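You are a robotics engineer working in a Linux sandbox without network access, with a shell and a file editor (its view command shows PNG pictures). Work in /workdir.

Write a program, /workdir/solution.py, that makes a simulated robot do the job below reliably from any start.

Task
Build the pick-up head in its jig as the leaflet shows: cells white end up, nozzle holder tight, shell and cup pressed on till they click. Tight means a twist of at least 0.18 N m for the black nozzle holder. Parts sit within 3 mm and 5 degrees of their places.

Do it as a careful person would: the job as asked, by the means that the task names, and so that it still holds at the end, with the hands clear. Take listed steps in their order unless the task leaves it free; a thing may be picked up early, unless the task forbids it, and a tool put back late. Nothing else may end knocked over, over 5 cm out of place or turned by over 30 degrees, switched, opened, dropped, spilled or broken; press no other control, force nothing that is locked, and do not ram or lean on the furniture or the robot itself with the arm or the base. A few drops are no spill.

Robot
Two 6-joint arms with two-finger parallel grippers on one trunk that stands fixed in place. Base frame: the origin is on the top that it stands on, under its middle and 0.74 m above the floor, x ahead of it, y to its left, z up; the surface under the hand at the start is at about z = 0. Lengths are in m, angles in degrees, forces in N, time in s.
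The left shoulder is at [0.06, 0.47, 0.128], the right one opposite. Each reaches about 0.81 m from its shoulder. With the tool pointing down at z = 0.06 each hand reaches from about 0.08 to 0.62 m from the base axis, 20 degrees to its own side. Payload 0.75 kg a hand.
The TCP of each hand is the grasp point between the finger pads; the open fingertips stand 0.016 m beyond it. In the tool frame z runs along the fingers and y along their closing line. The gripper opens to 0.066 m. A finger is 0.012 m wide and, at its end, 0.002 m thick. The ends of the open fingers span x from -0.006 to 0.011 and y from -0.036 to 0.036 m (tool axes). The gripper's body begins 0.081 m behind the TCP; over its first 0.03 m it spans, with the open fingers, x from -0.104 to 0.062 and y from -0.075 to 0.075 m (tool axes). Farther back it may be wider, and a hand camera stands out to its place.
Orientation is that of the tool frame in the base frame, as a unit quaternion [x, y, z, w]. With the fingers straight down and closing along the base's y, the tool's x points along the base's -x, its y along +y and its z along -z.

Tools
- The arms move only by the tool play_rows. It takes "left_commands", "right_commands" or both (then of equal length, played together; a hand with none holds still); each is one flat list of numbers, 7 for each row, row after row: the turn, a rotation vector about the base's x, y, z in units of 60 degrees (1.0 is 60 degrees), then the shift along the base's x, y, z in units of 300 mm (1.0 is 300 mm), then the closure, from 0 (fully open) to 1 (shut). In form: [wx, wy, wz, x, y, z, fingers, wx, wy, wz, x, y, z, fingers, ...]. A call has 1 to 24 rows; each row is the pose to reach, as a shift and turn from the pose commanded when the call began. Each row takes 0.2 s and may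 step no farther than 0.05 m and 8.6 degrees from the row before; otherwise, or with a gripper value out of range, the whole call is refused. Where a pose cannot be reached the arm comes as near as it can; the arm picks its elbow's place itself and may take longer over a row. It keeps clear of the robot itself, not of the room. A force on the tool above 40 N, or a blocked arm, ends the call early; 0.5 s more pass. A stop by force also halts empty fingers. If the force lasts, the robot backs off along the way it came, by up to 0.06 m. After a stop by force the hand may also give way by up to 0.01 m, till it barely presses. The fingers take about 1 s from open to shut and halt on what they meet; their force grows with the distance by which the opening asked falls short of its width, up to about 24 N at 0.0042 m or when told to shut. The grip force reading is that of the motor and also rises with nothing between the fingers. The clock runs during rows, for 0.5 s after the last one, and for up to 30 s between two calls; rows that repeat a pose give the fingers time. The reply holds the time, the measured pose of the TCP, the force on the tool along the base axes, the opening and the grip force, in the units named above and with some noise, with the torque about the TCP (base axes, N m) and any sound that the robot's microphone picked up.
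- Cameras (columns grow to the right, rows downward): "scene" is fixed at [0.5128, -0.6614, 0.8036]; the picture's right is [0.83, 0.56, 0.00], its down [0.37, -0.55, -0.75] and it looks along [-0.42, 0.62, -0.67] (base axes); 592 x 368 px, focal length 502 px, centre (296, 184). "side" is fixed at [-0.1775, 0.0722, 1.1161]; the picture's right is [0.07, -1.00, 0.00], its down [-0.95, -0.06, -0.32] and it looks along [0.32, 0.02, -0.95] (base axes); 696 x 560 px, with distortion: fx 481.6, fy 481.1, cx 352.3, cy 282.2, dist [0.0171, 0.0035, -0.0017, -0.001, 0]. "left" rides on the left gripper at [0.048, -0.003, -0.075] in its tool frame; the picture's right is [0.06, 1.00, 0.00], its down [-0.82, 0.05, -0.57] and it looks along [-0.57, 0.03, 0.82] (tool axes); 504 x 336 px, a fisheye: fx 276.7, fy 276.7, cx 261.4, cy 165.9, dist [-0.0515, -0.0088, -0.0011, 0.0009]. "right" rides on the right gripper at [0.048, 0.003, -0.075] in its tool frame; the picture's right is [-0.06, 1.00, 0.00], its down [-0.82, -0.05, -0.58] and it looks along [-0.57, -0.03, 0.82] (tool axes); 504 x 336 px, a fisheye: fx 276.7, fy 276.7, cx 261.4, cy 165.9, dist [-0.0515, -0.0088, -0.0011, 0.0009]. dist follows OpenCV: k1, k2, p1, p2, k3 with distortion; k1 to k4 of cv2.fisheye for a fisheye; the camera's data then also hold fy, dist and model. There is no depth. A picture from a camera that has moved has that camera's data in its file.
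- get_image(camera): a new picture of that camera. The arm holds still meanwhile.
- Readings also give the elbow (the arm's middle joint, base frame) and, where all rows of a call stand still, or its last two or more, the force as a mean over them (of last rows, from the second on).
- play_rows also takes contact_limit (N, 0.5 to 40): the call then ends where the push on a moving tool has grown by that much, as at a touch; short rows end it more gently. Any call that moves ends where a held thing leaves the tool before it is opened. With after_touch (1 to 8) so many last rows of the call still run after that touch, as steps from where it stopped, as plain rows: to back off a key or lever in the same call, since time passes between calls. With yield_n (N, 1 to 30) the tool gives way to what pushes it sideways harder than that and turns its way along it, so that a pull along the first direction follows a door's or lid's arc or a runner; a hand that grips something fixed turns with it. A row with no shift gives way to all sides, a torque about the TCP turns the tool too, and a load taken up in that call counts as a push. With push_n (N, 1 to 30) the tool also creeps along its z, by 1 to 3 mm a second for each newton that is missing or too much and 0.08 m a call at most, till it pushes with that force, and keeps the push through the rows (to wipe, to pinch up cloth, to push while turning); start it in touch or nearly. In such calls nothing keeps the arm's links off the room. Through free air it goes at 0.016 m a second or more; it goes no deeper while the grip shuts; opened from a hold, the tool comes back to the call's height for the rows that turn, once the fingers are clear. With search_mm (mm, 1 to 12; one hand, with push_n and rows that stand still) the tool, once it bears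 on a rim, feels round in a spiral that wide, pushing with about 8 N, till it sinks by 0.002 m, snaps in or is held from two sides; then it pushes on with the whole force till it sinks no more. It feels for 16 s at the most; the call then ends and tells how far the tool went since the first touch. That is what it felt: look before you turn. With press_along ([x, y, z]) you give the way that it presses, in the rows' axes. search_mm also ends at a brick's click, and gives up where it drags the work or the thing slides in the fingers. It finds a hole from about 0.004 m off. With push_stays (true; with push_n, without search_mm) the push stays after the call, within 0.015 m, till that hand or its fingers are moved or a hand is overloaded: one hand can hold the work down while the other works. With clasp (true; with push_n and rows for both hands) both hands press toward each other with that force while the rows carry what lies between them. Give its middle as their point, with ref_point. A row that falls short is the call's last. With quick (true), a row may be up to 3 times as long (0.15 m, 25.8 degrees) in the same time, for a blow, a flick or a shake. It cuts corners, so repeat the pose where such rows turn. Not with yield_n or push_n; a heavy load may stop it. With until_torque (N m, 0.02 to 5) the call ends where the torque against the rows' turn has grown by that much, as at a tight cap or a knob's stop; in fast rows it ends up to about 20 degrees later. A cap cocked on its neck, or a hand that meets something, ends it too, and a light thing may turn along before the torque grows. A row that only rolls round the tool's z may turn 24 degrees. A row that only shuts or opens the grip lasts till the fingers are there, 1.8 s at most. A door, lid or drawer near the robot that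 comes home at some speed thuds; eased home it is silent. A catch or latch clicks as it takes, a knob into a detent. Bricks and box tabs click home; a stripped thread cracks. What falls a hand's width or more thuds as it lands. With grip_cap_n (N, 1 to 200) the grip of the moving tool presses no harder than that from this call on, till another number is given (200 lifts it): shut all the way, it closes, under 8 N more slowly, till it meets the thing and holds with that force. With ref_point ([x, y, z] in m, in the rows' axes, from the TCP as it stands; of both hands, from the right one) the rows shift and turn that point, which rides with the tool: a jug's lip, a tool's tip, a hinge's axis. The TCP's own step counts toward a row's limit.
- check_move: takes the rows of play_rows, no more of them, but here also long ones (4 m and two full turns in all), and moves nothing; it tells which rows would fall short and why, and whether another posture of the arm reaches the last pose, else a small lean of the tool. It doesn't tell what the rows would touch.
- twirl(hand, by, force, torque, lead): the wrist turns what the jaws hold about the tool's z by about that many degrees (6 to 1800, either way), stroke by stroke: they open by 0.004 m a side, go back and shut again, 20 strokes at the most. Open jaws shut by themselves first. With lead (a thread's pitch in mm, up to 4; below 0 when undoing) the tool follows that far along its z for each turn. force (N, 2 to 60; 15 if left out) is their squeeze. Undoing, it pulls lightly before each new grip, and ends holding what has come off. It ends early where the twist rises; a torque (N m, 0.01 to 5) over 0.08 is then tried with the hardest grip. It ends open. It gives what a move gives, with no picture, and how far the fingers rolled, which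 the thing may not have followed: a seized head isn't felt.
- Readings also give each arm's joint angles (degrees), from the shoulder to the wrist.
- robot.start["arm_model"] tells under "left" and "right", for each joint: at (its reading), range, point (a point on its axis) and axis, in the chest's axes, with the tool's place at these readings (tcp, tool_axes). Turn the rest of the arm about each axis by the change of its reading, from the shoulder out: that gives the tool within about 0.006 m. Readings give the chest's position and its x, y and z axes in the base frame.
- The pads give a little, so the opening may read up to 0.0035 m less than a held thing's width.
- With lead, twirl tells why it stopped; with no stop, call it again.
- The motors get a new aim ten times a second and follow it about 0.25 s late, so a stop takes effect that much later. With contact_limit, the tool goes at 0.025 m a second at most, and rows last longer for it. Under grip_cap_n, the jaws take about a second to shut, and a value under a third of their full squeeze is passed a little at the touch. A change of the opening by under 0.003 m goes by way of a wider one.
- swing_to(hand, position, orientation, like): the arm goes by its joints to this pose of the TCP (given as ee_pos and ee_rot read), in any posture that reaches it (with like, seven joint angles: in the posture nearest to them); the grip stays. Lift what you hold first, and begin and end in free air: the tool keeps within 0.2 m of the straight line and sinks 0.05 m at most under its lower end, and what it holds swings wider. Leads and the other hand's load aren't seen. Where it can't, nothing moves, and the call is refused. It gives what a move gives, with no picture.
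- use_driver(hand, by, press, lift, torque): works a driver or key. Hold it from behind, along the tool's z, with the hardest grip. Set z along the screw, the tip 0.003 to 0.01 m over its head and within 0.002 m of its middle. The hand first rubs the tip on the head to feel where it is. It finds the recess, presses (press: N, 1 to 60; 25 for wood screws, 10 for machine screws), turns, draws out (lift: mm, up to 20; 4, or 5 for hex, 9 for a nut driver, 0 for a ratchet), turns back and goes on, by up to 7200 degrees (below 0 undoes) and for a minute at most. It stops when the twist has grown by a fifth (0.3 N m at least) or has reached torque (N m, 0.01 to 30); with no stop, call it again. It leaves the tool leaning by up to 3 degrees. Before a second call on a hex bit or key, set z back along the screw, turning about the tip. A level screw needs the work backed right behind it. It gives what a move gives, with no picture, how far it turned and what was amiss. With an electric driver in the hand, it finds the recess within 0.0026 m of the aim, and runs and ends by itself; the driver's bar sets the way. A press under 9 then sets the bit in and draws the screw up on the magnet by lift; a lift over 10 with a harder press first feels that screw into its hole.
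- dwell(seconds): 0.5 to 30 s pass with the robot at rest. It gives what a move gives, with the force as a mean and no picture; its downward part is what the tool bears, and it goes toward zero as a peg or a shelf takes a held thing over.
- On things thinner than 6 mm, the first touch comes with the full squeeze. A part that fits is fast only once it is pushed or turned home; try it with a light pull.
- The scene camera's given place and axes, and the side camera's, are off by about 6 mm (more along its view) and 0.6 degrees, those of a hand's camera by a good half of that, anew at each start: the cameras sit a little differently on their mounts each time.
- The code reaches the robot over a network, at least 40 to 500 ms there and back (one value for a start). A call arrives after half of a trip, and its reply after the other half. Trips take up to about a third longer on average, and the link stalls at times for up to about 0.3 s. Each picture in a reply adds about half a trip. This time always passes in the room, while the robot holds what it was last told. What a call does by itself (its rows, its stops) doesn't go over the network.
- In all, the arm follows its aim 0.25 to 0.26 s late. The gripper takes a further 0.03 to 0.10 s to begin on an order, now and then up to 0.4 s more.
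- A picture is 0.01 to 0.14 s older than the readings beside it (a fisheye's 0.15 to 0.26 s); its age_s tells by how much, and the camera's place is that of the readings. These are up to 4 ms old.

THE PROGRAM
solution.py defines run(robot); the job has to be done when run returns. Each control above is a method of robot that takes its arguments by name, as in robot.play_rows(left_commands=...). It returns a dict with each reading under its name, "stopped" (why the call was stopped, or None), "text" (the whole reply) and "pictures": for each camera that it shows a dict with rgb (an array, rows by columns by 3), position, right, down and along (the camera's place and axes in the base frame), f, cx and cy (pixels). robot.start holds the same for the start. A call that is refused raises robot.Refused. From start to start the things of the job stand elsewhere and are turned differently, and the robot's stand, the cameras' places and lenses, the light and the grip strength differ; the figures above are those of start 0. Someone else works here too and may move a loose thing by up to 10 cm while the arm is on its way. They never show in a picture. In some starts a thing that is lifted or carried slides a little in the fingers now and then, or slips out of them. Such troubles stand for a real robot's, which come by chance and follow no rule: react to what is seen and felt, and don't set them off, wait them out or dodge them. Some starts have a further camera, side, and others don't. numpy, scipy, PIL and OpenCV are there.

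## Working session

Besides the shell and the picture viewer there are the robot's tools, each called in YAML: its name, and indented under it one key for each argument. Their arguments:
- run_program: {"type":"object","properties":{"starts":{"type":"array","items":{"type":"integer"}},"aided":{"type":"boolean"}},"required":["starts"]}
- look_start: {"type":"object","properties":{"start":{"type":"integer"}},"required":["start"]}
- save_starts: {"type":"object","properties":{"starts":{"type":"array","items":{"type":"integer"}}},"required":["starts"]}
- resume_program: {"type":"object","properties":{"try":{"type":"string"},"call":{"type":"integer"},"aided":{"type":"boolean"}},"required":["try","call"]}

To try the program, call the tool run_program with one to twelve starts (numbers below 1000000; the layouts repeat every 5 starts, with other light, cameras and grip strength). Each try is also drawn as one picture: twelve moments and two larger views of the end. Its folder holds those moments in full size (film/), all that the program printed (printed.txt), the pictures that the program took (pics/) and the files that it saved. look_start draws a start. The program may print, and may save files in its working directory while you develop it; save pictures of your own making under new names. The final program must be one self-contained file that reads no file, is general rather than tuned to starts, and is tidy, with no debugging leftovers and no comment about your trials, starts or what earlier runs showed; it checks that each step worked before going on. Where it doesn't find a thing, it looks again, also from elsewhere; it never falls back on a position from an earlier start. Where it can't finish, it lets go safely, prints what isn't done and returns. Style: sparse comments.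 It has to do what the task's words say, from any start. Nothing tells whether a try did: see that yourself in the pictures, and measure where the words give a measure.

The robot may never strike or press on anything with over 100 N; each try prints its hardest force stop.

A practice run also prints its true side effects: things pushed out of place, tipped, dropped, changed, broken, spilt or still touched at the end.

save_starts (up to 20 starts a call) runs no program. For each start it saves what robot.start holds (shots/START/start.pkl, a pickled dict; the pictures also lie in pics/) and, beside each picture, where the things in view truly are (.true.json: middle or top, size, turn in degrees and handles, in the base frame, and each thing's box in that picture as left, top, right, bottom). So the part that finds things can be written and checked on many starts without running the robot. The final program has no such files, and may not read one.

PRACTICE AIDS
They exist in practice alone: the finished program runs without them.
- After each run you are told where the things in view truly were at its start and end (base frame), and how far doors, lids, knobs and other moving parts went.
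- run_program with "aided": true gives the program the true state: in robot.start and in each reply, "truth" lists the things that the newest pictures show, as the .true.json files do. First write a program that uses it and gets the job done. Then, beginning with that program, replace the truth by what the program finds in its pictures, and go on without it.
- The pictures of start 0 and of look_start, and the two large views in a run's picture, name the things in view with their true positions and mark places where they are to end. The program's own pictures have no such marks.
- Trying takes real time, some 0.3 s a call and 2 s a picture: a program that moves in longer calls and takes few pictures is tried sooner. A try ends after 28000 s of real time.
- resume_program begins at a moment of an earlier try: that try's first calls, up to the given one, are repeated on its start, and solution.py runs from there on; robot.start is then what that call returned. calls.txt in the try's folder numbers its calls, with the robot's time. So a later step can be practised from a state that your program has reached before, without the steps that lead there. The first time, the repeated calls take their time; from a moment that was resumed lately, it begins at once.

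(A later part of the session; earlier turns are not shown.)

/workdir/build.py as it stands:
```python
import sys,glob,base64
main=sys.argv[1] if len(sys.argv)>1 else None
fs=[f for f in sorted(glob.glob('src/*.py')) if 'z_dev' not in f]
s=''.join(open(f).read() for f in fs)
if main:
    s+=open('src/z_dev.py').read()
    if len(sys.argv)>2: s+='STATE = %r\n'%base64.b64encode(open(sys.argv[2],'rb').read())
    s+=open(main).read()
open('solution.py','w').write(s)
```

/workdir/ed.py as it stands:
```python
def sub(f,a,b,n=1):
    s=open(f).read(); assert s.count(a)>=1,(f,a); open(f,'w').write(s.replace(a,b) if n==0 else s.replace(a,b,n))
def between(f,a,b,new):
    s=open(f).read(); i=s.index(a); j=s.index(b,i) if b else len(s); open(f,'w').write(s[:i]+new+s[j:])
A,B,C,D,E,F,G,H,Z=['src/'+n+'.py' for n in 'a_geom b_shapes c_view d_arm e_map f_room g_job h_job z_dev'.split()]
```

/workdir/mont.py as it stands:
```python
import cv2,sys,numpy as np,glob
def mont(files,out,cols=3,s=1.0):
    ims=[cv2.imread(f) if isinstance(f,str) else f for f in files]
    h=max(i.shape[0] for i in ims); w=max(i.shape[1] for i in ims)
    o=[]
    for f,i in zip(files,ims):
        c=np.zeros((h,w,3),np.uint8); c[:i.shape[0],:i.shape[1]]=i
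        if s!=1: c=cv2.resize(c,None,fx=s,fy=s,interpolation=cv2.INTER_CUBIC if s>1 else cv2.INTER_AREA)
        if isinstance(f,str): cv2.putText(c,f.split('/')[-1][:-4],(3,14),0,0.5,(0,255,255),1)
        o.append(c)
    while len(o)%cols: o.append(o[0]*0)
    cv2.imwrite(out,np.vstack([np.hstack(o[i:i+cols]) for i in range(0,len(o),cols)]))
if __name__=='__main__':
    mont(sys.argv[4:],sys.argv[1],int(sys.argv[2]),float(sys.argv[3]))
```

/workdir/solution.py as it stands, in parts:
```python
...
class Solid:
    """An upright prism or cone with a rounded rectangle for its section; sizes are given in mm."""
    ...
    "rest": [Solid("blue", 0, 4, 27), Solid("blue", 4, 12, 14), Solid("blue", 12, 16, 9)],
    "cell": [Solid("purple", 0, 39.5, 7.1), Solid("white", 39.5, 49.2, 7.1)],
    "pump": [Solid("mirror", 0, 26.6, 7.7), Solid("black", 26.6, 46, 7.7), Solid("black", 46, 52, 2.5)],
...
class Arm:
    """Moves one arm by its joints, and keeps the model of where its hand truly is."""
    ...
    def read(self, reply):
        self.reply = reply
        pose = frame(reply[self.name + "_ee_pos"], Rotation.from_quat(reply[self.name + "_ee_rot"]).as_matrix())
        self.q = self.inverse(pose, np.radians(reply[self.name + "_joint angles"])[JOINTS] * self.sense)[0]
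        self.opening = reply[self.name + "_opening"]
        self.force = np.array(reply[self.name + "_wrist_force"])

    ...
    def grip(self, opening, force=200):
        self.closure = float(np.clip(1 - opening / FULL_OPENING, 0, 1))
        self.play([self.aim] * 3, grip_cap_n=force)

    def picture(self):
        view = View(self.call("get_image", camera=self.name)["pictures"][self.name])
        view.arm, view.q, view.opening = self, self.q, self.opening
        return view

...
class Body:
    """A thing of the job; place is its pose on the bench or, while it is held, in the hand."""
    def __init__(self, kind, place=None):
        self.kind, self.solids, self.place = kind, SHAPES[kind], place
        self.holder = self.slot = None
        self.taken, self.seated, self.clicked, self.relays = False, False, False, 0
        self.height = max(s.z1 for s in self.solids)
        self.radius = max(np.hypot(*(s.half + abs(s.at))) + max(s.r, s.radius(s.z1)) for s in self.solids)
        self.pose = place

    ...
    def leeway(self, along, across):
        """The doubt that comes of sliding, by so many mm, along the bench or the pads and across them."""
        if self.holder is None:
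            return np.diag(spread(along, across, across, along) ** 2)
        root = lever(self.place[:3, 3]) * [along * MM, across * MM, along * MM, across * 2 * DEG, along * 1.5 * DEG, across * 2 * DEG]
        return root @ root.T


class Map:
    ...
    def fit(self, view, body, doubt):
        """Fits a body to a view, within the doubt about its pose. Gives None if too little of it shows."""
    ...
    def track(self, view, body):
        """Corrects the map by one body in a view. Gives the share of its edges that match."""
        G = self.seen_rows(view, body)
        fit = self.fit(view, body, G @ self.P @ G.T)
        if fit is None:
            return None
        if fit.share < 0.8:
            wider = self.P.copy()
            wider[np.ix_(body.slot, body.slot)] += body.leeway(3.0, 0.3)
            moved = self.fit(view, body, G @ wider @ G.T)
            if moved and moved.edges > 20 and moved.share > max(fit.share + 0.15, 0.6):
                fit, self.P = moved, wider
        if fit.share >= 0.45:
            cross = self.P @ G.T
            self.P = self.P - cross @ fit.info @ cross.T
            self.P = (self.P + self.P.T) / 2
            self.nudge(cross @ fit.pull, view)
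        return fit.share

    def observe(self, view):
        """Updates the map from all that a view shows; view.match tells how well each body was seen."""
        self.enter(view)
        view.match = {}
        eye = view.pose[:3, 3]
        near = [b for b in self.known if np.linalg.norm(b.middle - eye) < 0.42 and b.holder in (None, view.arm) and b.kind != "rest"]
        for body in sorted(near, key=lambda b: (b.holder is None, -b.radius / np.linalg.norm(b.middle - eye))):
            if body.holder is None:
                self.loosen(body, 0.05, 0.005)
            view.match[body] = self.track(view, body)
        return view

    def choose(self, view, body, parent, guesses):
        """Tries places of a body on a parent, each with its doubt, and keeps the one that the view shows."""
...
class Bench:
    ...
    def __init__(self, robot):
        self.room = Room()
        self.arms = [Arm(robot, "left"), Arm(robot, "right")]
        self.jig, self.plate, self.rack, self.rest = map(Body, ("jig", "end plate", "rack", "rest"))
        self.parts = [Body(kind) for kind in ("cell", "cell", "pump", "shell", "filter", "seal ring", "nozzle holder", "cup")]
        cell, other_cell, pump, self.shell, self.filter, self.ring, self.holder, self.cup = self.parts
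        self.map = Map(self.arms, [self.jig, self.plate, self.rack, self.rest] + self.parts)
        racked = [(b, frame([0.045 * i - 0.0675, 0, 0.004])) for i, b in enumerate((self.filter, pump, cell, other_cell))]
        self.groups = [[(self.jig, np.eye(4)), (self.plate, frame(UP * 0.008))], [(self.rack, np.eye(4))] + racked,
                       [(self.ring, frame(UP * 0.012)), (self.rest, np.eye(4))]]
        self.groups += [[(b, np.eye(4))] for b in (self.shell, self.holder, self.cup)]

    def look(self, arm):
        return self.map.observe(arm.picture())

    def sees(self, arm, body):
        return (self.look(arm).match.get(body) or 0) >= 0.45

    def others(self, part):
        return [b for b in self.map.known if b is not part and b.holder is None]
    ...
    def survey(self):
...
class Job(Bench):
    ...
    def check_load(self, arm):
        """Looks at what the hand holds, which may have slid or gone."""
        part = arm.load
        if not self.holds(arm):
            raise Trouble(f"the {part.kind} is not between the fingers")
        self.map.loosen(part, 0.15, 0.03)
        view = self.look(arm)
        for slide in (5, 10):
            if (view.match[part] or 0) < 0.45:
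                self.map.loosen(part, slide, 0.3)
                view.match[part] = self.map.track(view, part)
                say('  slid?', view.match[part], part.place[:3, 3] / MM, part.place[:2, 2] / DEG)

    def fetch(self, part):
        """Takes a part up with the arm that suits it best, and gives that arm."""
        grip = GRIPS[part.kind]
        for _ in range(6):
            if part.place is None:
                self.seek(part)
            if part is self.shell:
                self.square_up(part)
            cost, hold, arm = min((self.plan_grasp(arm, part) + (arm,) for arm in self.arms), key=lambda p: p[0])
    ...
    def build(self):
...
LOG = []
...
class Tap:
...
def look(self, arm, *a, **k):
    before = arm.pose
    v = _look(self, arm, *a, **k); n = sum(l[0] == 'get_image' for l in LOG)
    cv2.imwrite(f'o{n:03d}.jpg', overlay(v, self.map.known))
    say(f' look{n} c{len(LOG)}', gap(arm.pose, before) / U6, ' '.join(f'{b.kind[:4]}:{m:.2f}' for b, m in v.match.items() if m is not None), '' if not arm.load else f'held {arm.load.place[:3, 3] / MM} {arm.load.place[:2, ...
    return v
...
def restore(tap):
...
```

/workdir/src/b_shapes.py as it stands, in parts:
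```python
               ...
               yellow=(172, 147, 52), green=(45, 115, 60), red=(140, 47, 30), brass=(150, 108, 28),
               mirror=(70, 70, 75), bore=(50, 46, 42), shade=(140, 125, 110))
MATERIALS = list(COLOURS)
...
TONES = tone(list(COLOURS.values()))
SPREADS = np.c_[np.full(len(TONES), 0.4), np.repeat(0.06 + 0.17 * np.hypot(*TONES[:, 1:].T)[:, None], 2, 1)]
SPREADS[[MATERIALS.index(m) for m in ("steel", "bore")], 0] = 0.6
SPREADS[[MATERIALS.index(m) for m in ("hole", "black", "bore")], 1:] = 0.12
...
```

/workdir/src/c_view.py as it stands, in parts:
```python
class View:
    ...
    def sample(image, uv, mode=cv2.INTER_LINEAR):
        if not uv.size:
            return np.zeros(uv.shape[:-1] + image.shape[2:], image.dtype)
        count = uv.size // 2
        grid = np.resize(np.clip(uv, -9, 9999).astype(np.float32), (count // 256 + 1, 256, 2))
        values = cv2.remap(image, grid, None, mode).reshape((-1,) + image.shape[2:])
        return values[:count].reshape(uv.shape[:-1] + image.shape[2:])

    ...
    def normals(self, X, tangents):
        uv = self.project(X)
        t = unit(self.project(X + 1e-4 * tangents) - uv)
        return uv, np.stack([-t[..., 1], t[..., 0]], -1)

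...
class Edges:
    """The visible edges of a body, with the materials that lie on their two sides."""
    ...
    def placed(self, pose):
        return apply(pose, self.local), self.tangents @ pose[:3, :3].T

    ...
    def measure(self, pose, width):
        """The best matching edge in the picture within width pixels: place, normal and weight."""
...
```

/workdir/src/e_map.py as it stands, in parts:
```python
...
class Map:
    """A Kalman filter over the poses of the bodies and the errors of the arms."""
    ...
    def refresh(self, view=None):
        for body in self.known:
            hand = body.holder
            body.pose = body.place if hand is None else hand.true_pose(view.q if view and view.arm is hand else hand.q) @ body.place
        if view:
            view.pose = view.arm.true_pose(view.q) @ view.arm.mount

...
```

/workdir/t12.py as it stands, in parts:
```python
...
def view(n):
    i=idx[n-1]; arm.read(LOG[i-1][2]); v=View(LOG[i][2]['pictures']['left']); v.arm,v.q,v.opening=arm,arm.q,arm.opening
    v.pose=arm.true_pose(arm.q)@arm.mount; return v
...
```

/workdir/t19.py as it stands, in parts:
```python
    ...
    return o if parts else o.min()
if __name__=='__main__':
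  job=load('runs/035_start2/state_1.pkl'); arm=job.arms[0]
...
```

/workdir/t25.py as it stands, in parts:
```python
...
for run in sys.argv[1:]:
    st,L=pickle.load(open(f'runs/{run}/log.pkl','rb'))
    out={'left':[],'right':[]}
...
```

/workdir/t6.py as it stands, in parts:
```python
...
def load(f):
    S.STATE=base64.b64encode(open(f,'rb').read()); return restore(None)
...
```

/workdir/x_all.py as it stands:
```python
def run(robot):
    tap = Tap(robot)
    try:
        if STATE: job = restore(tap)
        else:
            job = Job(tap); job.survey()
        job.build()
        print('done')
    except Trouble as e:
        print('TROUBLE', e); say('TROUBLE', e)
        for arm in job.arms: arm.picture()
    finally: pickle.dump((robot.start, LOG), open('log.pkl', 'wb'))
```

View /workdir/v/a.png

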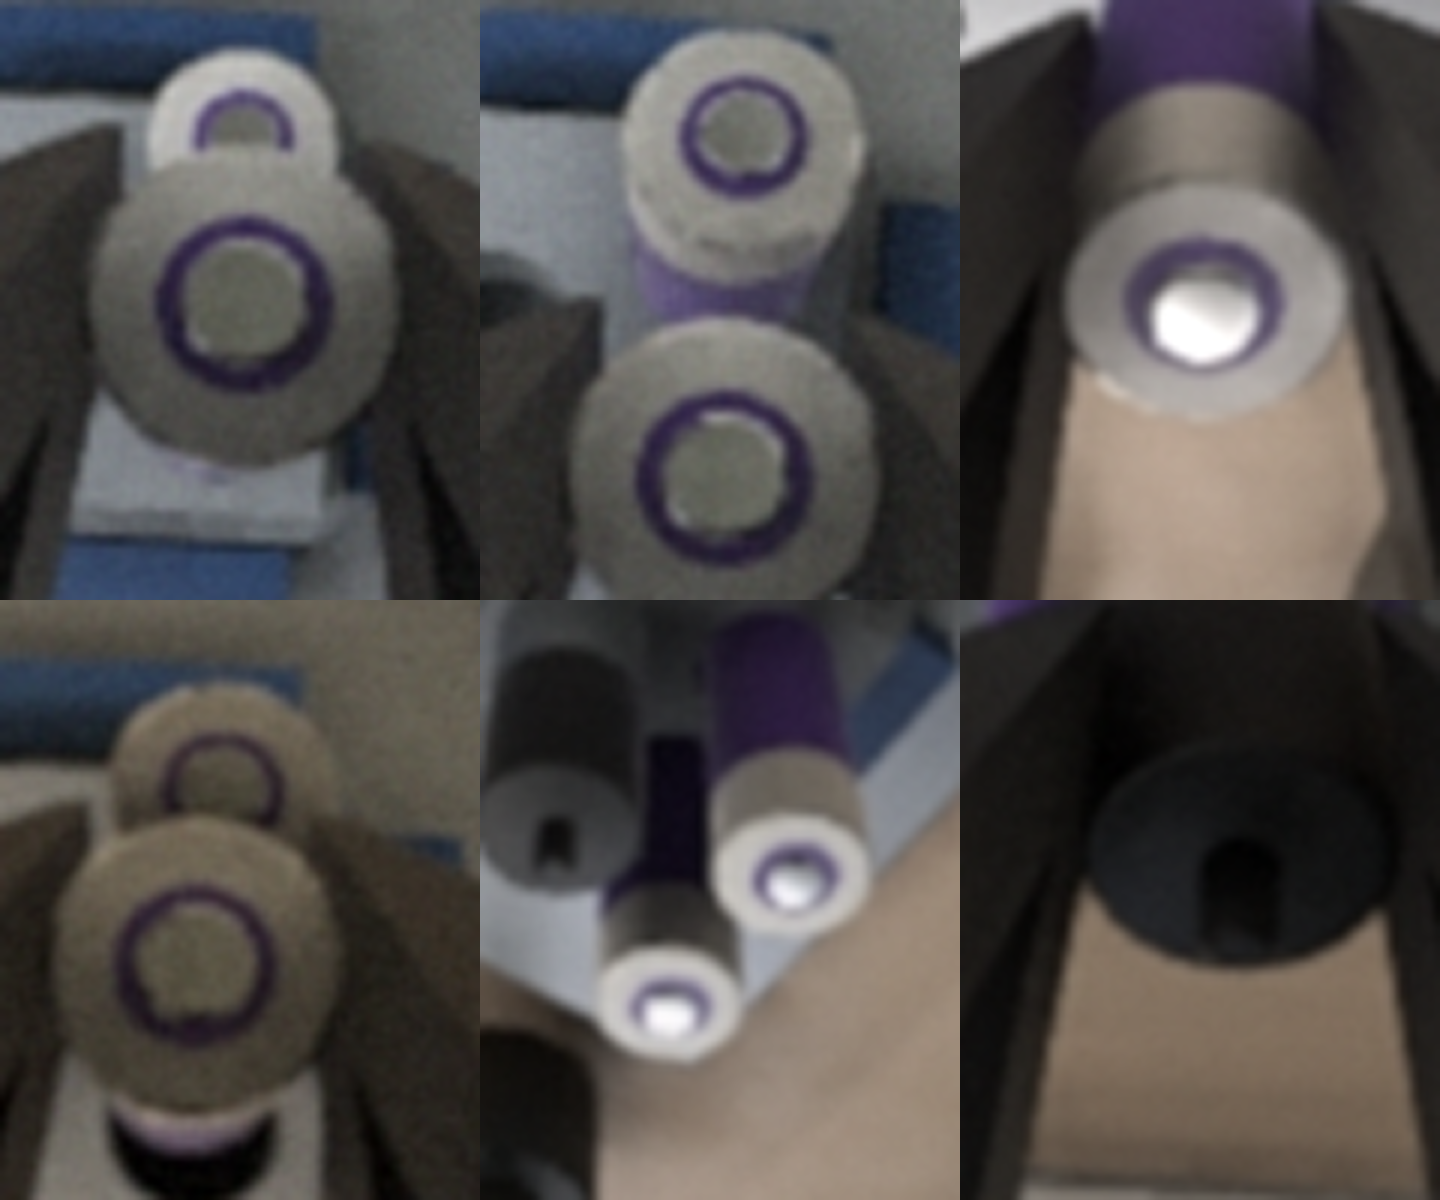

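```bash
cd /workdir && rm -rf src_v3 && cp -r src src_v3 && python3 - <<'E'
from ed import *
sub(B,'''    "cell": [Solid("purple", 0, 39.5, 7.1), Solid("white", 39.5, 49.2, 7.1)],''',
'''    "cell": [Solid("purple", 0, 39.5, 7.1), Solid("white", 39.5, 49.2, 7.1),
             Solid("purple", 49.2, 49.25, 4.05), Solid("mirror", 49.25, 50.5, 2.8)],''')
sub(E,'''        self.taken, self.seated, self.clicked, self.relays = False, False, False, 0
''','''        self.taken = self.seated = self.clicked = self.fallen = False
        self.relays = self.missed = 0
''')
between(E,'''        if fit.share < 0.8:
            wider''','''        if fit.share >= 0.45:''','''        for slide, doubtful, sure in [] if body.seated else [(3, 0.8, 0.6), (10, 0.45, 0.7)][:1 + (body.holder is not None)]:
            if fit.share < doubtful:
                wider = self.P.copy()
                wider[np.ix_(body.slot, body.slot)] += body.leeway(slide, 0.3)
                moved = self.fit(view, body, G @ wider @ G.T)
                if moved and moved.edges > 20 and moved.share > max(fit.share + 0.15, sure):
                    fit, self.P = moved, wider
''')
sub(E,'''            view.match[body] = self.track(view, body)
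        return view''','''            view.match[body] = self.track(view, body)
            if view.match[body] is not None:
                body.missed = (body.missed + 1) * (view.match[body] < 0.45)
        return view''')
between(H,'''        view = self.look(arm)
        for slide in (5, 10):''','''    def fetch(''','''        self.look(arm)

''')
sub(G,'''        self.parts = [Body(kind)''','''        self.jig.seated = self.plate.seated = True
        self.parts = [Body(kind)''')
E
cat > t28.py <<'E'
import sys,pickle,time,base64
from solution import *
import solution as S
class End(BaseException): pass
class Replay:
    Refused=type('Refused',(Exception,),{})
    def __init__(s,run,i=0,last=10**6):
        s.start,s.log=pickle.load(open(f'runs/{run}/log.pkl','rb')); s.i=i; s.last=last; s.prev=s.start
    def find(s,f):
        for j in range(s.i,len(s.log)):
            if f(s.log[j]): return j
        raise End
    def before(s):
        j=s.find(lambda l:l[0]=='get_image')
        while s.log[j][0]=='get_image': j-=1
        return s.log[j][2]
    def __getattr__(s,name):
        def call(**k):
            p=s.find(lambda l:l[0]=='get_image')
            if name=='get_image':
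                s.i=p+1
                if sum(l[0]=='get_image' for l in s.log[:s.i])>s.last: raise End
                return s.log[p][2]
            g=min([j for j in range(s.i,p) if 'grip_cap_n' in s.log[j][1]]+[p])
            if 'grip_cap_n' in k and g<p: s.i=g+1; s.prev=s.log[g][2]
            elif s.i<g: s.prev=s.log[s.i][2]; s.i+=1
            return s.prev
        return call
def replay(run,last,state=None,call=0,quiet=('route','sink','step','roll','press','tighten')):
    R=Replay(run,call,last); tap=Tap(R); LOG[:]=R.log[:call]
    S.say=lambda *a: None if any(q in str(a[0]) for q in quiet) else print(*a)
    S.checkpoint=lambda *a: print('==',a[1])
    if not hasattr(Arm,'_p'): Arm._p=Arm.picture
    def picture(a): a.read(R.before()); return a._p()
    Arm.picture=picture
    w=cv2.imwrite; S.cv2.imwrite=lambda f,im:w('tmp/'+f.split('/')[-1],im)
    try:
        if state:
            S.STATE=base64.b64encode(open(f'runs/{run}/state_{state}.pkl','rb').read()); job=restore(tap)
            job.jig.seated=job.plate.seated=True
        else: job=Job(tap); job.survey()
        job.build()
    except End: pass
    finally: S.cv2.imwrite=w
    return job
if __name__=='__main__':
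    a=sys.argv; replay(a[1],int(a[2]),*( (a[3],int(a[4])) if len(a)>3 else ()))
E
python3 build.py x_all.py; python3 t28.py 043_start7 26 1 79;  python3 t28.py 043_start2 28 1 112
```

```text
== 1
pick cell left 6.85 lean 36.0 yaw 211.79118495388403
 look20 c81 [-0.9   0.33  0.44  0.04  0.01  0.13] rack:0.96 shel:0.84 cell:0.72 
 look21 c83 [ 0.03  0.11 -0.   -0.   -0.04 -0.09] rack:0.97 shel:0.97 cell:0.68 
 look22 c87 [ 0.31 -0.04 -0.31  0.04 -0.03  0.08] rack:0.99 shel:0.93 cell:0.59 
 held 0.0132 22.3 [-19.44  -0.    36.57] [33.73  0.  ]
 look23 c96 [ 0.08 -0.01  0.06 -0.02  0.01 -0.05] cell:0.42 rack:0.93 shel:0.94 held [-19.44  -0.    36.57] [33.73  0.  ]
insert cell 0.07
 look24 c98 [-0.72 -0.6  -0.49 -0.23 -0.14  0.24] cell:0.00 jig:0.96 rack:0.97 end :0.79 nozz:0.86 cell:0.60 filt:0.95 held [-19.44  -0.    36.57] [33.73  0.  ]
 look25 c100 [-0.22 -0.55  0.38 -0.08  0.03  0.03] cell:0.00 jig:0.97 rack:1.00 end :0.61 nozz:0.79 cell:0.57 filt:0.80 held [-19.44  -0.    36.57] [33.73  0.  ]
 look26 c102 [ 0.25  0.56 -0.27  0.07  0.01 -0.05] cell:0.00 jig:0.97 rack:0.96 end :0.91 nozz:0.89 cell:0.49 held [-19.44  -0.    36.57] [33.73  0.  ]
== 1
pick cell left 6.64 lean 36.0 yaw 211.70775816278473
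 look22 c114 [-0.42  0.28  0.14  0.09  0.12  0.01] rack:0.96 shel:0.85 cell:0.72 
 look23 c116 [-0.07  0.73 -0.03 -0.03  0.01 -0.01] rack:0.96 shel:0.86 cell:0.65 
 look24 c120 [-0.26 -0.04 -0.35 -0.02 -0.07  0.06] rack:0.97 shel:0.90 cell:0.58 
 held 0.0131 31.8 [-19.78  -0.    36.89] [33.71  0.  ]
 look25 c128 [ 0.04 -0.25  0.2  -0.02  0.01 -0.07] cell:0.47 rack:0.87 shel:0.79 held [-19.48   0.01  36.78] [33.7   0.04]
insert cell 0.07
 look26 c130 [ 0.4  -0.93 -0.95 -0.07  0.    0.1 ] cell:0.00 jig:0.99 rack:0.90 end :0.76 nozz:0.82 filt:1.00 held [-19.48   0.01  36.78] [33.7   0.04]
 look27 c132 [-0.41 -0.44 -0.1   0.01 -0.01  0.03] cell:0.00 jig:0.94 rack:0.97 end :0.77 nozz:0.91 cell:0.55 filt:0.93 held [-19.48   0.01  36.78] [33.7   0.04]
 look28 c134 [ 0.23 -0.16  0.31  0.03  0.05 -0.08] cell:0.00 jig:0.95 rack:1.00 end :0.82 nozz:1.00 cell:0.40 held [-19.48   0.01  36.78] [33.7   0.04]
```

```bash
cd /workdir && cat > t29.py <<'E'
from t28 import *
views=[]
_o=Map.observe
def obs(s,v): views.append(v); return _o(s,v)
Map.observe=obs
a=sys.argv
job=replay(a[1],int(a[2]),a[3],int(a[4]))
v=views[-1]; b=[p for p in job.parts if p.holder][0]; job.map.refresh(v)
Ed=Edges(v,b,job.map.known); uv,n=v.normals(*Ed.placed(b.pose))
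q,_,m=Ed.measure(b.pose,2)
for s in set(Ed.source):
    k=Ed.source==s
    print(s,k.sum(),set((MATERIALS[i],MATERIALS[o]) for i,o in zip(Ed.inner[k],Ed.outer[k])),'merit',m[k].mean(),'miss',(((q-uv)*n).sum(1))[k][::4])
    for d in (-2,-1,0,1,2): print('  ',d,np.median(v.sample(v.tones,uv[k]+d*n[k]),0))
for mm in ('purple','white','shade','mirror','table'): print(mm,TONES[MATERIALS.index(mm)],SPREADS[MATERIALS.index(mm)])
E
python3 t29.py 043_start7 24 1 79 | tail -26; python3 t29.py 043_start2 27 1 112 | tail -26 | head -21
```

```text
 look23 c96 [ 0.08 -0.01  0.06 -0.02  0.01 -0.05] cell:0.42 rack:0.93 shel:0.94 held [-19.44  -0.    36.57] [33.73  0.  ]
insert cell 0.07
 look24 c98 [-0.72 -0.6  -0.49 -0.23 -0.14  0.24] cell:0.00 jig:0.96 rack:0.97 end :0.79 nozz:0.86 cell:0.60 filt:0.95 held [-19.44  -0.    36.57] [33.73  0.  ]
1 8 {('white', 'blue'), ('white', 'mirror'), ('white', 'purple')} merit 0.17413900314527261 miss [-1.75 -2.25]
   -2 [ 4.66  0.06 -0.07]
   -1 [ 4.77  0.07 -0.03]
   0 [4.85 0.08 0.02]
   1 [4.84 0.07 0.05]
   2 [4.83 0.06 0.06]
2 28 {('purple', 'white')} merit 0.47283321573324705 miss [-0.12 -0.99 -1.25 -1.16 -1.75  0.29  0.17]
   -2 [3.91 0.18 0.28]
   -1 [4.1  0.13 0.17]
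   0 [4.25 0.1  0.04]
   1 [ 4.38  0.08 -0.04]
   2 [ 4.41  0.06 -0.07]
3 50 {('purple', 'mirror'), ('mirror', 'purple')} merit 0.0 miss [-0.86  0.19  0.31 -0.38  0.7   1.26 -0.42  0.1  -0.06 -0.28  1.13  1.76  0.78]
   -2 [ 4.46  0.05 -0.08]
   -1 [ 4.37  0.07 -0.01]
   0 [4.18 0.11 0.11]
   1 [3.95 0.16 0.25]
   2 [3.81 0.18 0.3 ]
purple [4.4  0.61 0.98] [0.4  0.26 0.26]
white [ 5.2   0.04 -0.03] [0.4  0.07 0.07]
shade [ 4.9   0.11 -0.12] [0.6  0.15 0.15]
mirror [4.4  0.   0.06] [1.5 1.  1. ]
table [ 4.99  0.18 -0.19] [0.5  0.07 0.07]
   0 [4.53 0.1  0.16]
   1 [4.45 0.08 0.13]
   2 [4.52 0.05 0.07]
1 21 {('white', 'purple'), ('white', 'mirror')} merit 0.03348010149485854 miss [-1.75 -2.25  0.74 -1.75 -1.75  2.01]
   -2 [ 4.38  0.07 -0.07]
   -1 [ 4.55  0.07 -0.05]
   0 [ 4.65  0.07 -0.03]
   1 [4.72 0.08 0.02]
   2 [4.73 0.09 0.06]
2 32 {('purple', 'white')} merit 0.2973611662357183 miss [-0.78 -0.23 -0.05 -0.06 -0.08 -2.25 -0.51 -0.57]
   -2 [3.86 0.17 0.22]
   -1 [3.99 0.13 0.15]
   0 [4.17 0.09 0.05]
   1 [ 4.28  0.07 -0.02]
   2 [ 4.31  0.06 -0.06]
3 42 {('mirror', 'purple'), ('purple', 'mirror')} merit 0.0 miss [0.08 0.58 0.47 0.23 0.26 0.4  0.1  0.03 0.86 0.78 0.54]
   -2 [ 4.37  0.05 -0.07]
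   -1 [ 4.31  0.06 -0.02]
   0 [4.18 0.09 0.08]
   1 [4.   0.14 0.17]
   2 [3.88 0.16 0.21]
```

```bash
cd /workdir && python3 - <<'E'
from ed import *
sub(B,'''Solid("white", 39.5, 49.2, 7.1),
             Solid("purple", 49.2, 49.25, 4.05), Solid("mirror", 49.25, 50.5, 2.8)],''','''Solid("white", 39.5, 49.2, 7.1), Solid("violet", 49.2, 49.25, 4.0, bore=2.9)],''')
sub(B,'''shade=(140, 125, 110))''','''shade=(140, 125, 110), violet=(62, 48, 72))''')
sub(B,'''for m in ("steel", "bore")], 0] = 0.6''','''for m in ("steel", "bore", "violet")], 0] = 0.6''')
E
python3 build.py x_all.py; python3 t29.py 043_start7 26 1 79 | grep -v "^   "; python3 t29.py 043_start2 28 1 112 | head -22| grep -v "^   "; python3 t28.py 043_start4 18 | tail -12
```

```text
== 1
pick cell left 6.85 lean 36.0 yaw 211.79118495388403
 look20 c81 [-0.94  0.3   0.54  0.04  0.01  0.13] rack:0.96 shel:0.84 cell:0.96 
 look21 c83 [ 0.02  0.09  0.01 -0.   -0.03 -0.09] rack:0.97 shel:0.97 cell:1.00 
 look22 c87 [ 0.33 -0.04 -0.35  0.04 -0.02  0.08] rack:0.99 shel:0.93 cell:0.90 
 held 0.0132 22.3 [-19.49   0.    36.65] [33.72 -0.  ]
 look23 c96 [ 0.09 -0.01  0.06 -0.02  0.   -0.05] cell:0.81 rack:0.93 shel:0.94 held [-19.33   0.03  36.48] [33.91  0.06]
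insert cell 0.07
 look24 c98 [-0.72 -0.52 -0.47 -0.27 -0.16  0.23] cell:0.75 jig:0.96 rack:0.97 end :0.79 nozz:0.82 cell:1.00 filt:0.95 held [-19.54   0.04  36.76] [33.94  0.06]
 look25 c100 [-0.27 -0.51  0.42 -0.1  -0.    0.03] cell:0.68 jig:0.97 rack:1.00 end :0.61 nozz:0.79 cell:0.97 filt:0.80 held [-19.57   0.03  36.85] [33.94  0.04]
 look26 c102 [ 0.22  0.41 -0.28  0.14  0.   -0.06] cell:0.69 jig:0.97 rack:0.96 end :0.92 nozz:0.89 cell:0.93 held [-19.58   0.03  36.91] [33.94  0.04]
0 3 {('purple', 'hole')} merit 0.24352155685151367 miss [-0.07]
1 18 {('white', 'violet'), ('white', 'purple'), ('white', 'hole')} merit 0.170217501140613 miss [-2.25 -1.75  0.87 -1.75  2.  ]
2 60 {('white', 'violet'), ('violet', 'white')} merit 0.7265506902540021 miss [-0.3  -0.29  0.19 -0.09 -1.75 -0.43 -0.41 -0.76 -0.46 -0.19 -1.88 -1.07 -0.48  0.21  0.57]
purple [4.4  0.61 0.98] [0.4  0.26 0.26]
white [ 5.2   0.04 -0.03] [0.4  0.07 0.07]
shade [ 4.9   0.11 -0.12] [0.6  0.15 0.15]
mirror [4.4  0.   0.06] [1.5 1.  1. ]
table [ 4.99  0.18 -0.19] [0.5  0.07 0.07]
== 1
pick cell left 6.64 lean 36.0 yaw 211.70775816278473
 look22 c114 [-0.44  0.25  0.21  0.1   0.12  0.02] rack:0.96 shel:0.85 cell:0.86 
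 look23 c116 [-0.11  0.75  0.02 -0.04 -0.   -0.02] rack:0.94 shel:0.87 cell:0.98 
 look24 c120 [-0.25 -0.09 -0.4  -0.02 -0.06  0.08] rack:0.97 shel:0.91 cell:0.90 
 held 0.0131 31.8 [-19.8    0.    36.97] [33.73 -0.  ]
 look25 c128 [ 0.07 -0.25  0.15 -0.04  0.02 -0.08] cell:0.76 rack:0.83 shel:0.74 held [-19.66   0.03  36.95] [33.77  0.13]
insert cell 0.08
 look26 c130 [ 0.41 -0.88 -0.93 -0.05  0.    0.09] cell:0.61 jig:0.99 rack:0.90 end :0.79 nozz:0.78 filt:1.00 held [-19.79   0.02  36.84] [33.94  0.13]
 look27 c132 [-0.5  -0.33  0.01 -0.04 -0.06  0.04] cell:0.59 jig:0.93 rack:0.97 end :0.75 nozz:0.91 cell:0.96 filt:0.93 held [-19.8   -0.    36.97] [33.88  0.17]
 look28 c134 [ 0.18 -0.36  0.12  0.14  0.02 -0.09] cell:0.63 jig:0.96 rack:1.00 end :0.82 nozz:1.00 cell:0.77 held [-19.94   0.03  36.88] [34.02  0.14]
0 10 {('purple', 'hole'), ('purple', 'grey')} merit 0.3950916497484231 miss [-0.31  0.31  0.03]
1 20 {('white', 'hole'), ('white', 'purple'), ('white', 'white'), ('white', 'violet')} merit 0.1111875073695785 miss [-1.75  0.6  -1.75 -1.75 -1.06]
== 0
pick cell right 0.03 lean 0.0 yaw 80.42426688727102
 look11 c34 [ 0.22 -0.45  0.17 -0.17  0.17 -0.34] rack:0.98 shel:0.97 nozz:0.95 cell:0.84 cell:0.82 pump:0.58 filt:0.93 
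 look12 c36 [ 0.15  0.23 -0.2   0.01  0.01 -0.05] rack:0.99 shel:0.99 cell:0.87 cell:0.82 pump:0.65 filt:0.93 
 look13 c40 [-0.02 -0.24  0.24  0.01  0.03 -0.01] rack:0.97 shel:0.98 cell:0.88 cell:0.79 pump:0.68 filt:0.89 
 held 0.0132 21.0 [ 3.07 -0.   42.51] [-0.05  0.  ]
 look14 c53 [ 0.1   0.09 -0.14  0.01 -0.05 -0.05] cell:0.63 rack:0.99 jig:0.83 shel:0.97 cell:0.91 pump:0.84 held [ 3.3  -0.24 42.2 ] [-0.19  0.25]
insert cell 0.02
 look15 c55 [ 0.58 -0.74  0.1  -0.    0.05  0.24] cell:0.66 jig:0.89 rack:0.97 end :0.24 seal:0.82 pump:0.89 filt:1.00 held [ 3.03 -0.21 42.32] [-0.   0.2]
 look16 c57 [-0.55  0.21  0.22  0.1   0.02  0.16] cell:0.64 jig:0.96 rack:1.00 end :0.37 seal:0.80 pump:0.80 filt:0.96 held [ 3.05 -0.2  42.44] [-0.1   0.18]
 look17 c59 [ 0.64  0.13 -0.45 -0.    0.08 -0.16] cell:0.60 jig:0.94 rack:0.99 end :0.36 seal:0.68 pump:0.67 filt:0.88 held [ 3.   -0.23 42.51] [-0.09  0.19]
 look18 c74 [ 0.01  0.07 -0.04 -0.03 -0.02 -0.07] cell:0.57 jig:0.92 rack:0.97 end :0.38 seal:0.67 filt:0.89 held [ 2.96 -0.24 42.55] [-0.08  0.21]
```

```bash
cd /workdir && python3 - <<'E'
from ed import *
sub(B,'''Solid("white", 39.5, 49.2, 7.1), Solid("violet", 49.2, 49.25, 4.0, bore=2.9)],''','''Solid("white", 39.5, 49.2, 7.1),
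             Solid("violet", 49.2, 49.25, 4.0), Solid("white", 49.25, 50.5, 2.8, sunk=True)],''')
E
python3 build.py x_all.py; python3 t29.py 043_start7 26 1 79 | grep look; python3 t29.py 043_start2 28 1 112 | grep look; python3 t29.py 043_start4 18 0 32| grep -v "^   " | head -16; python3 mont.py v/a.png 2 0.7 tmp/o018.jpg tmp/o027.jpg
```

```text
 look20 c81 [-0.92  0.32  0.45  0.04 -0.    0.13] rack:0.96 shel:0.84 cell:1.00 
 look21 c83 [ 0.05  0.1  -0.02 -0.01 -0.03 -0.09] rack:0.97 shel:0.97 cell:1.00 
 look22 c87 [ 0.35 -0.03 -0.32  0.04 -0.01  0.08] rack:0.99 shel:0.93 cell:0.88 
 look23 c96 [ 0.08 -0.01  0.08 -0.02  0.01 -0.05] cell:0.84 rack:0.93 shel:0.94 held [-18.89  -0.01  36.09] [33.67  0.08]
 look24 c98 [-0.73 -0.74 -0.59 -0.18 -0.15  0.24] cell:0.75 jig:0.95 rack:0.97 end :0.79 nozz:0.82 filt:0.95 held [-19.09   0.01  36.28] [33.77  0.05]
 look25 c100 [-0.27 -0.38  0.46 -0.15  0.01  0.03] cell:0.68 jig:0.97 rack:1.00 end :0.57 nozz:0.85 cell:0.93 filt:0.80 held [-19.27   0.04  36.38] [33.91 -0.  ]
 look26 c102 [ 0.25  0.58 -0.27  0.06  0.01 -0.04] cell:0.69 jig:0.97 rack:0.96 end :0.94 nozz:0.94 cell:0.98 held [-19.43   0.06  36.34] [34.07 -0.03]
 look22 c114 [-0.44  0.26  0.16  0.09  0.11  0.02] rack:0.96 shel:0.85 cell:0.92 
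 look23 c116 [-0.06  0.75 -0.04 -0.04  0.01 -0.02] rack:0.94 shel:0.86 cell:0.97 
 look24 c120 [-0.23 -0.07 -0.36 -0.   -0.05  0.07] rack:0.96 shel:0.90 cell:0.91 
 look25 c128 [ 0.08 -0.28  0.15 -0.05  0.03 -0.09] cell:0.75 rack:0.87 shel:0.77 held [-19.37  -0.02  36.71] [33.59  0.16]
 look26 c130 [ 0.44 -0.84 -0.84 -0.05 -0.    0.1 ] cell:0.58 jig:0.99 rack:0.90 end :0.79 nozz:0.80 filt:1.00 held [-19.48  -0.03  36.55] [33.77  0.18]
 look27 c132 [-0.49 -0.42 -0.1  -0.   -0.04  0.02] cell:0.60 jig:0.93 rack:0.97 end :0.81 nozz:0.91 cell:0.79 filt:0.93 held [-19.51  -0.06  36.64] [33.74  0.23]
 look28 c134 [ 0.13 -0.26  0.19  0.09 -0.   -0.09] cell:0.65 jig:0.96 rack:1.00 end :0.82 nozz:1.00 cell:0.86 held [-19.64  -0.02  36.51] [33.9   0.19]
== 0
pick cell right 0.03 lean 0.0 yaw 80.42361330699144
 look11 c34 [ 0.28 -0.36  0.18 -0.15  0.15 -0.34] rack:0.98 shel:0.97 nozz:0.95 cell:0.90 cell:0.90 pump:0.59 filt:0.93 
 look12 c36 [ 0.13  0.17 -0.23  0.04  0.01 -0.07] rack:0.99 shel:0.99 cell:0.90 cell:0.92 pump:0.71 filt:0.89 
 look13 c40 [-0.03 -0.24  0.23  0.01  0.01 -0.02] rack:0.97 shel:0.98 cell:0.88 cell:0.83 pump:0.68 filt:0.89 
 held 0.0132 21.0 [ 3.16 -0.   42.42] [-0.07  0.  ]
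 look14 c53 [ 0.08  0.12 -0.11  0.01 -0.03 -0.04] cell:0.75 rack:0.99 jig:0.83 shel:0.98 cell:0.92 pump:0.84 held [ 3.44 -0.28 42.03] [-0.11  0.34]
insert cell 0.03
 look15 c55 [ 0.32 -0.71 -0.07 -0.01  0.01  0.26] cell:0.85 jig:0.80 rack:0.97 end :0.58 seal:0.86 pump:0.87 filt:1.00 held [ 3.23 -0.21 41.95] [0.2  0.26]
 look16 c57 [-0.59  0.11  0.35  0.1   0.04  0.18] cell:0.81 jig:0.87 rack:1.00 end :0.70 seal:0.80 pump:0.80 filt:0.96 held [ 3.28 -0.19 41.94] [0.17 0.23]
 look17 c59 [ 0.65  0.08 -0.36  0.    0.12 -0.16] cell:0.76 jig:0.90 rack:0.97 end :0.75 seal:0.68 pump:0.62 filt:0.88 held [ 3.28 -0.19 41.93] [0.15 0.24]
 look18 c62 [-0.02  0.04  0.   -0.03 -0.01 -0.06] cell:0.78 jig:0.88 rack:0.97 end :0.70 seal:0.58 filt:0.89 held [ 3.26 -0.2  41.9 ] [0.18 0.24]
0 42 {('purple', 'hole'), ('purple', 'grey'), ('white', 'purple'), ('grey', 'purple')} merit 0.38256693880134063 miss [ 0.86  0.86  1.03 -1.06 -0.61 -1.83 -0.56 -0.48 -0.09  1.95  1.36]
1 35 {('white', 'purple'), ('white', 'table'), ('white', 'white')} merit 0.42919808574274587 miss [-1.31 -1.51  0.77  0.78 -0.7  -1.39 -0.98  0.97  0.8 ]
2 21 {('violet', 'white')} merit 0.733498422251412 miss [-0.75 -0.3  -0.15 -0.02 -0.36 -0.53]
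3 16 {('white', 'violet'), ('violet', 'white'), ('white', 'white')} merit 0.5895172034184131 miss [-2.16 -1.28 -1.25 -1.48]
```

```bash
cd /workdir && python3 - <<'E'
import pickle,glob
for f in ['runs/041_start3/log.pkl','runs/041_start14/log.pkl']:
    st,L=pickle.load(open(f,'rb'))
    for i,l in enumerate(L):
        s=l[2].get('stopped')
        if s and 'left the tool' in s:
            a='left' if 'left hand' in s else 'right'
            print(f,s)
            for j in range(i-1,i+5): print('  ',L[j][0],L[j][2].get(a+'_ee_pos'),L[j][2].get(a+'_opening'),[round(x*300,1) for x in L[j][1].get(a+'_commands',[0]*7)[-4:-1]])
E
```

```text
runs/041_start3/log.pkl stopped in row 5 (right hand): the held thing left the tool; the commanded pose is now the measured one
   play_rows [0.0515, -0.1166, 0.0311] 0.0037 [0.0, 0.0, 0.0]
   play_rows [0.0525, -0.1154, 0.0434] 0.0 [0.1, 5.8, 35.5]
   dwell [0.0525, -0.1153, 0.0433] 0.0 [0, 0, 0]
   dwell [0.0525, -0.1153, 0.0432] 0.0 [0, 0, 0]
   play_rows [0.0526, -0.1149, 0.0428] 0.0 [0.0, 0.1, -1.2]
   play_rows [0.0526, -0.1149, 0.0426] 0.0 [0.0, 0.0, 0.0]
runs/041_start14/log.pkl stopped in row 5 (left hand): the held thing left the tool; the commanded pose is now the measured one
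   play_rows [0.038, 0.0934, 0.0286] 0.0036 [0.0, 0.0, 0.0]
   play_rows [0.0379, 0.091, 0.0412] 0.0 [-0.4, -4.8, 36.4]
   dwell [0.0379, 0.0911, 0.041] 0.0 [0, 0, 0]
   play_rows [0.0378, 0.0907, 0.0409] 0.0 [-0.0, 0.1, -1.2]
   play_rows [0.0378, 0.0906, 0.0406] 0.0 [0.0, 0.0, 0.0]
   play_rows [0.0379, 0.0924, 0.0942] 0.0 [-0.0, -2.2, 66.0]
```

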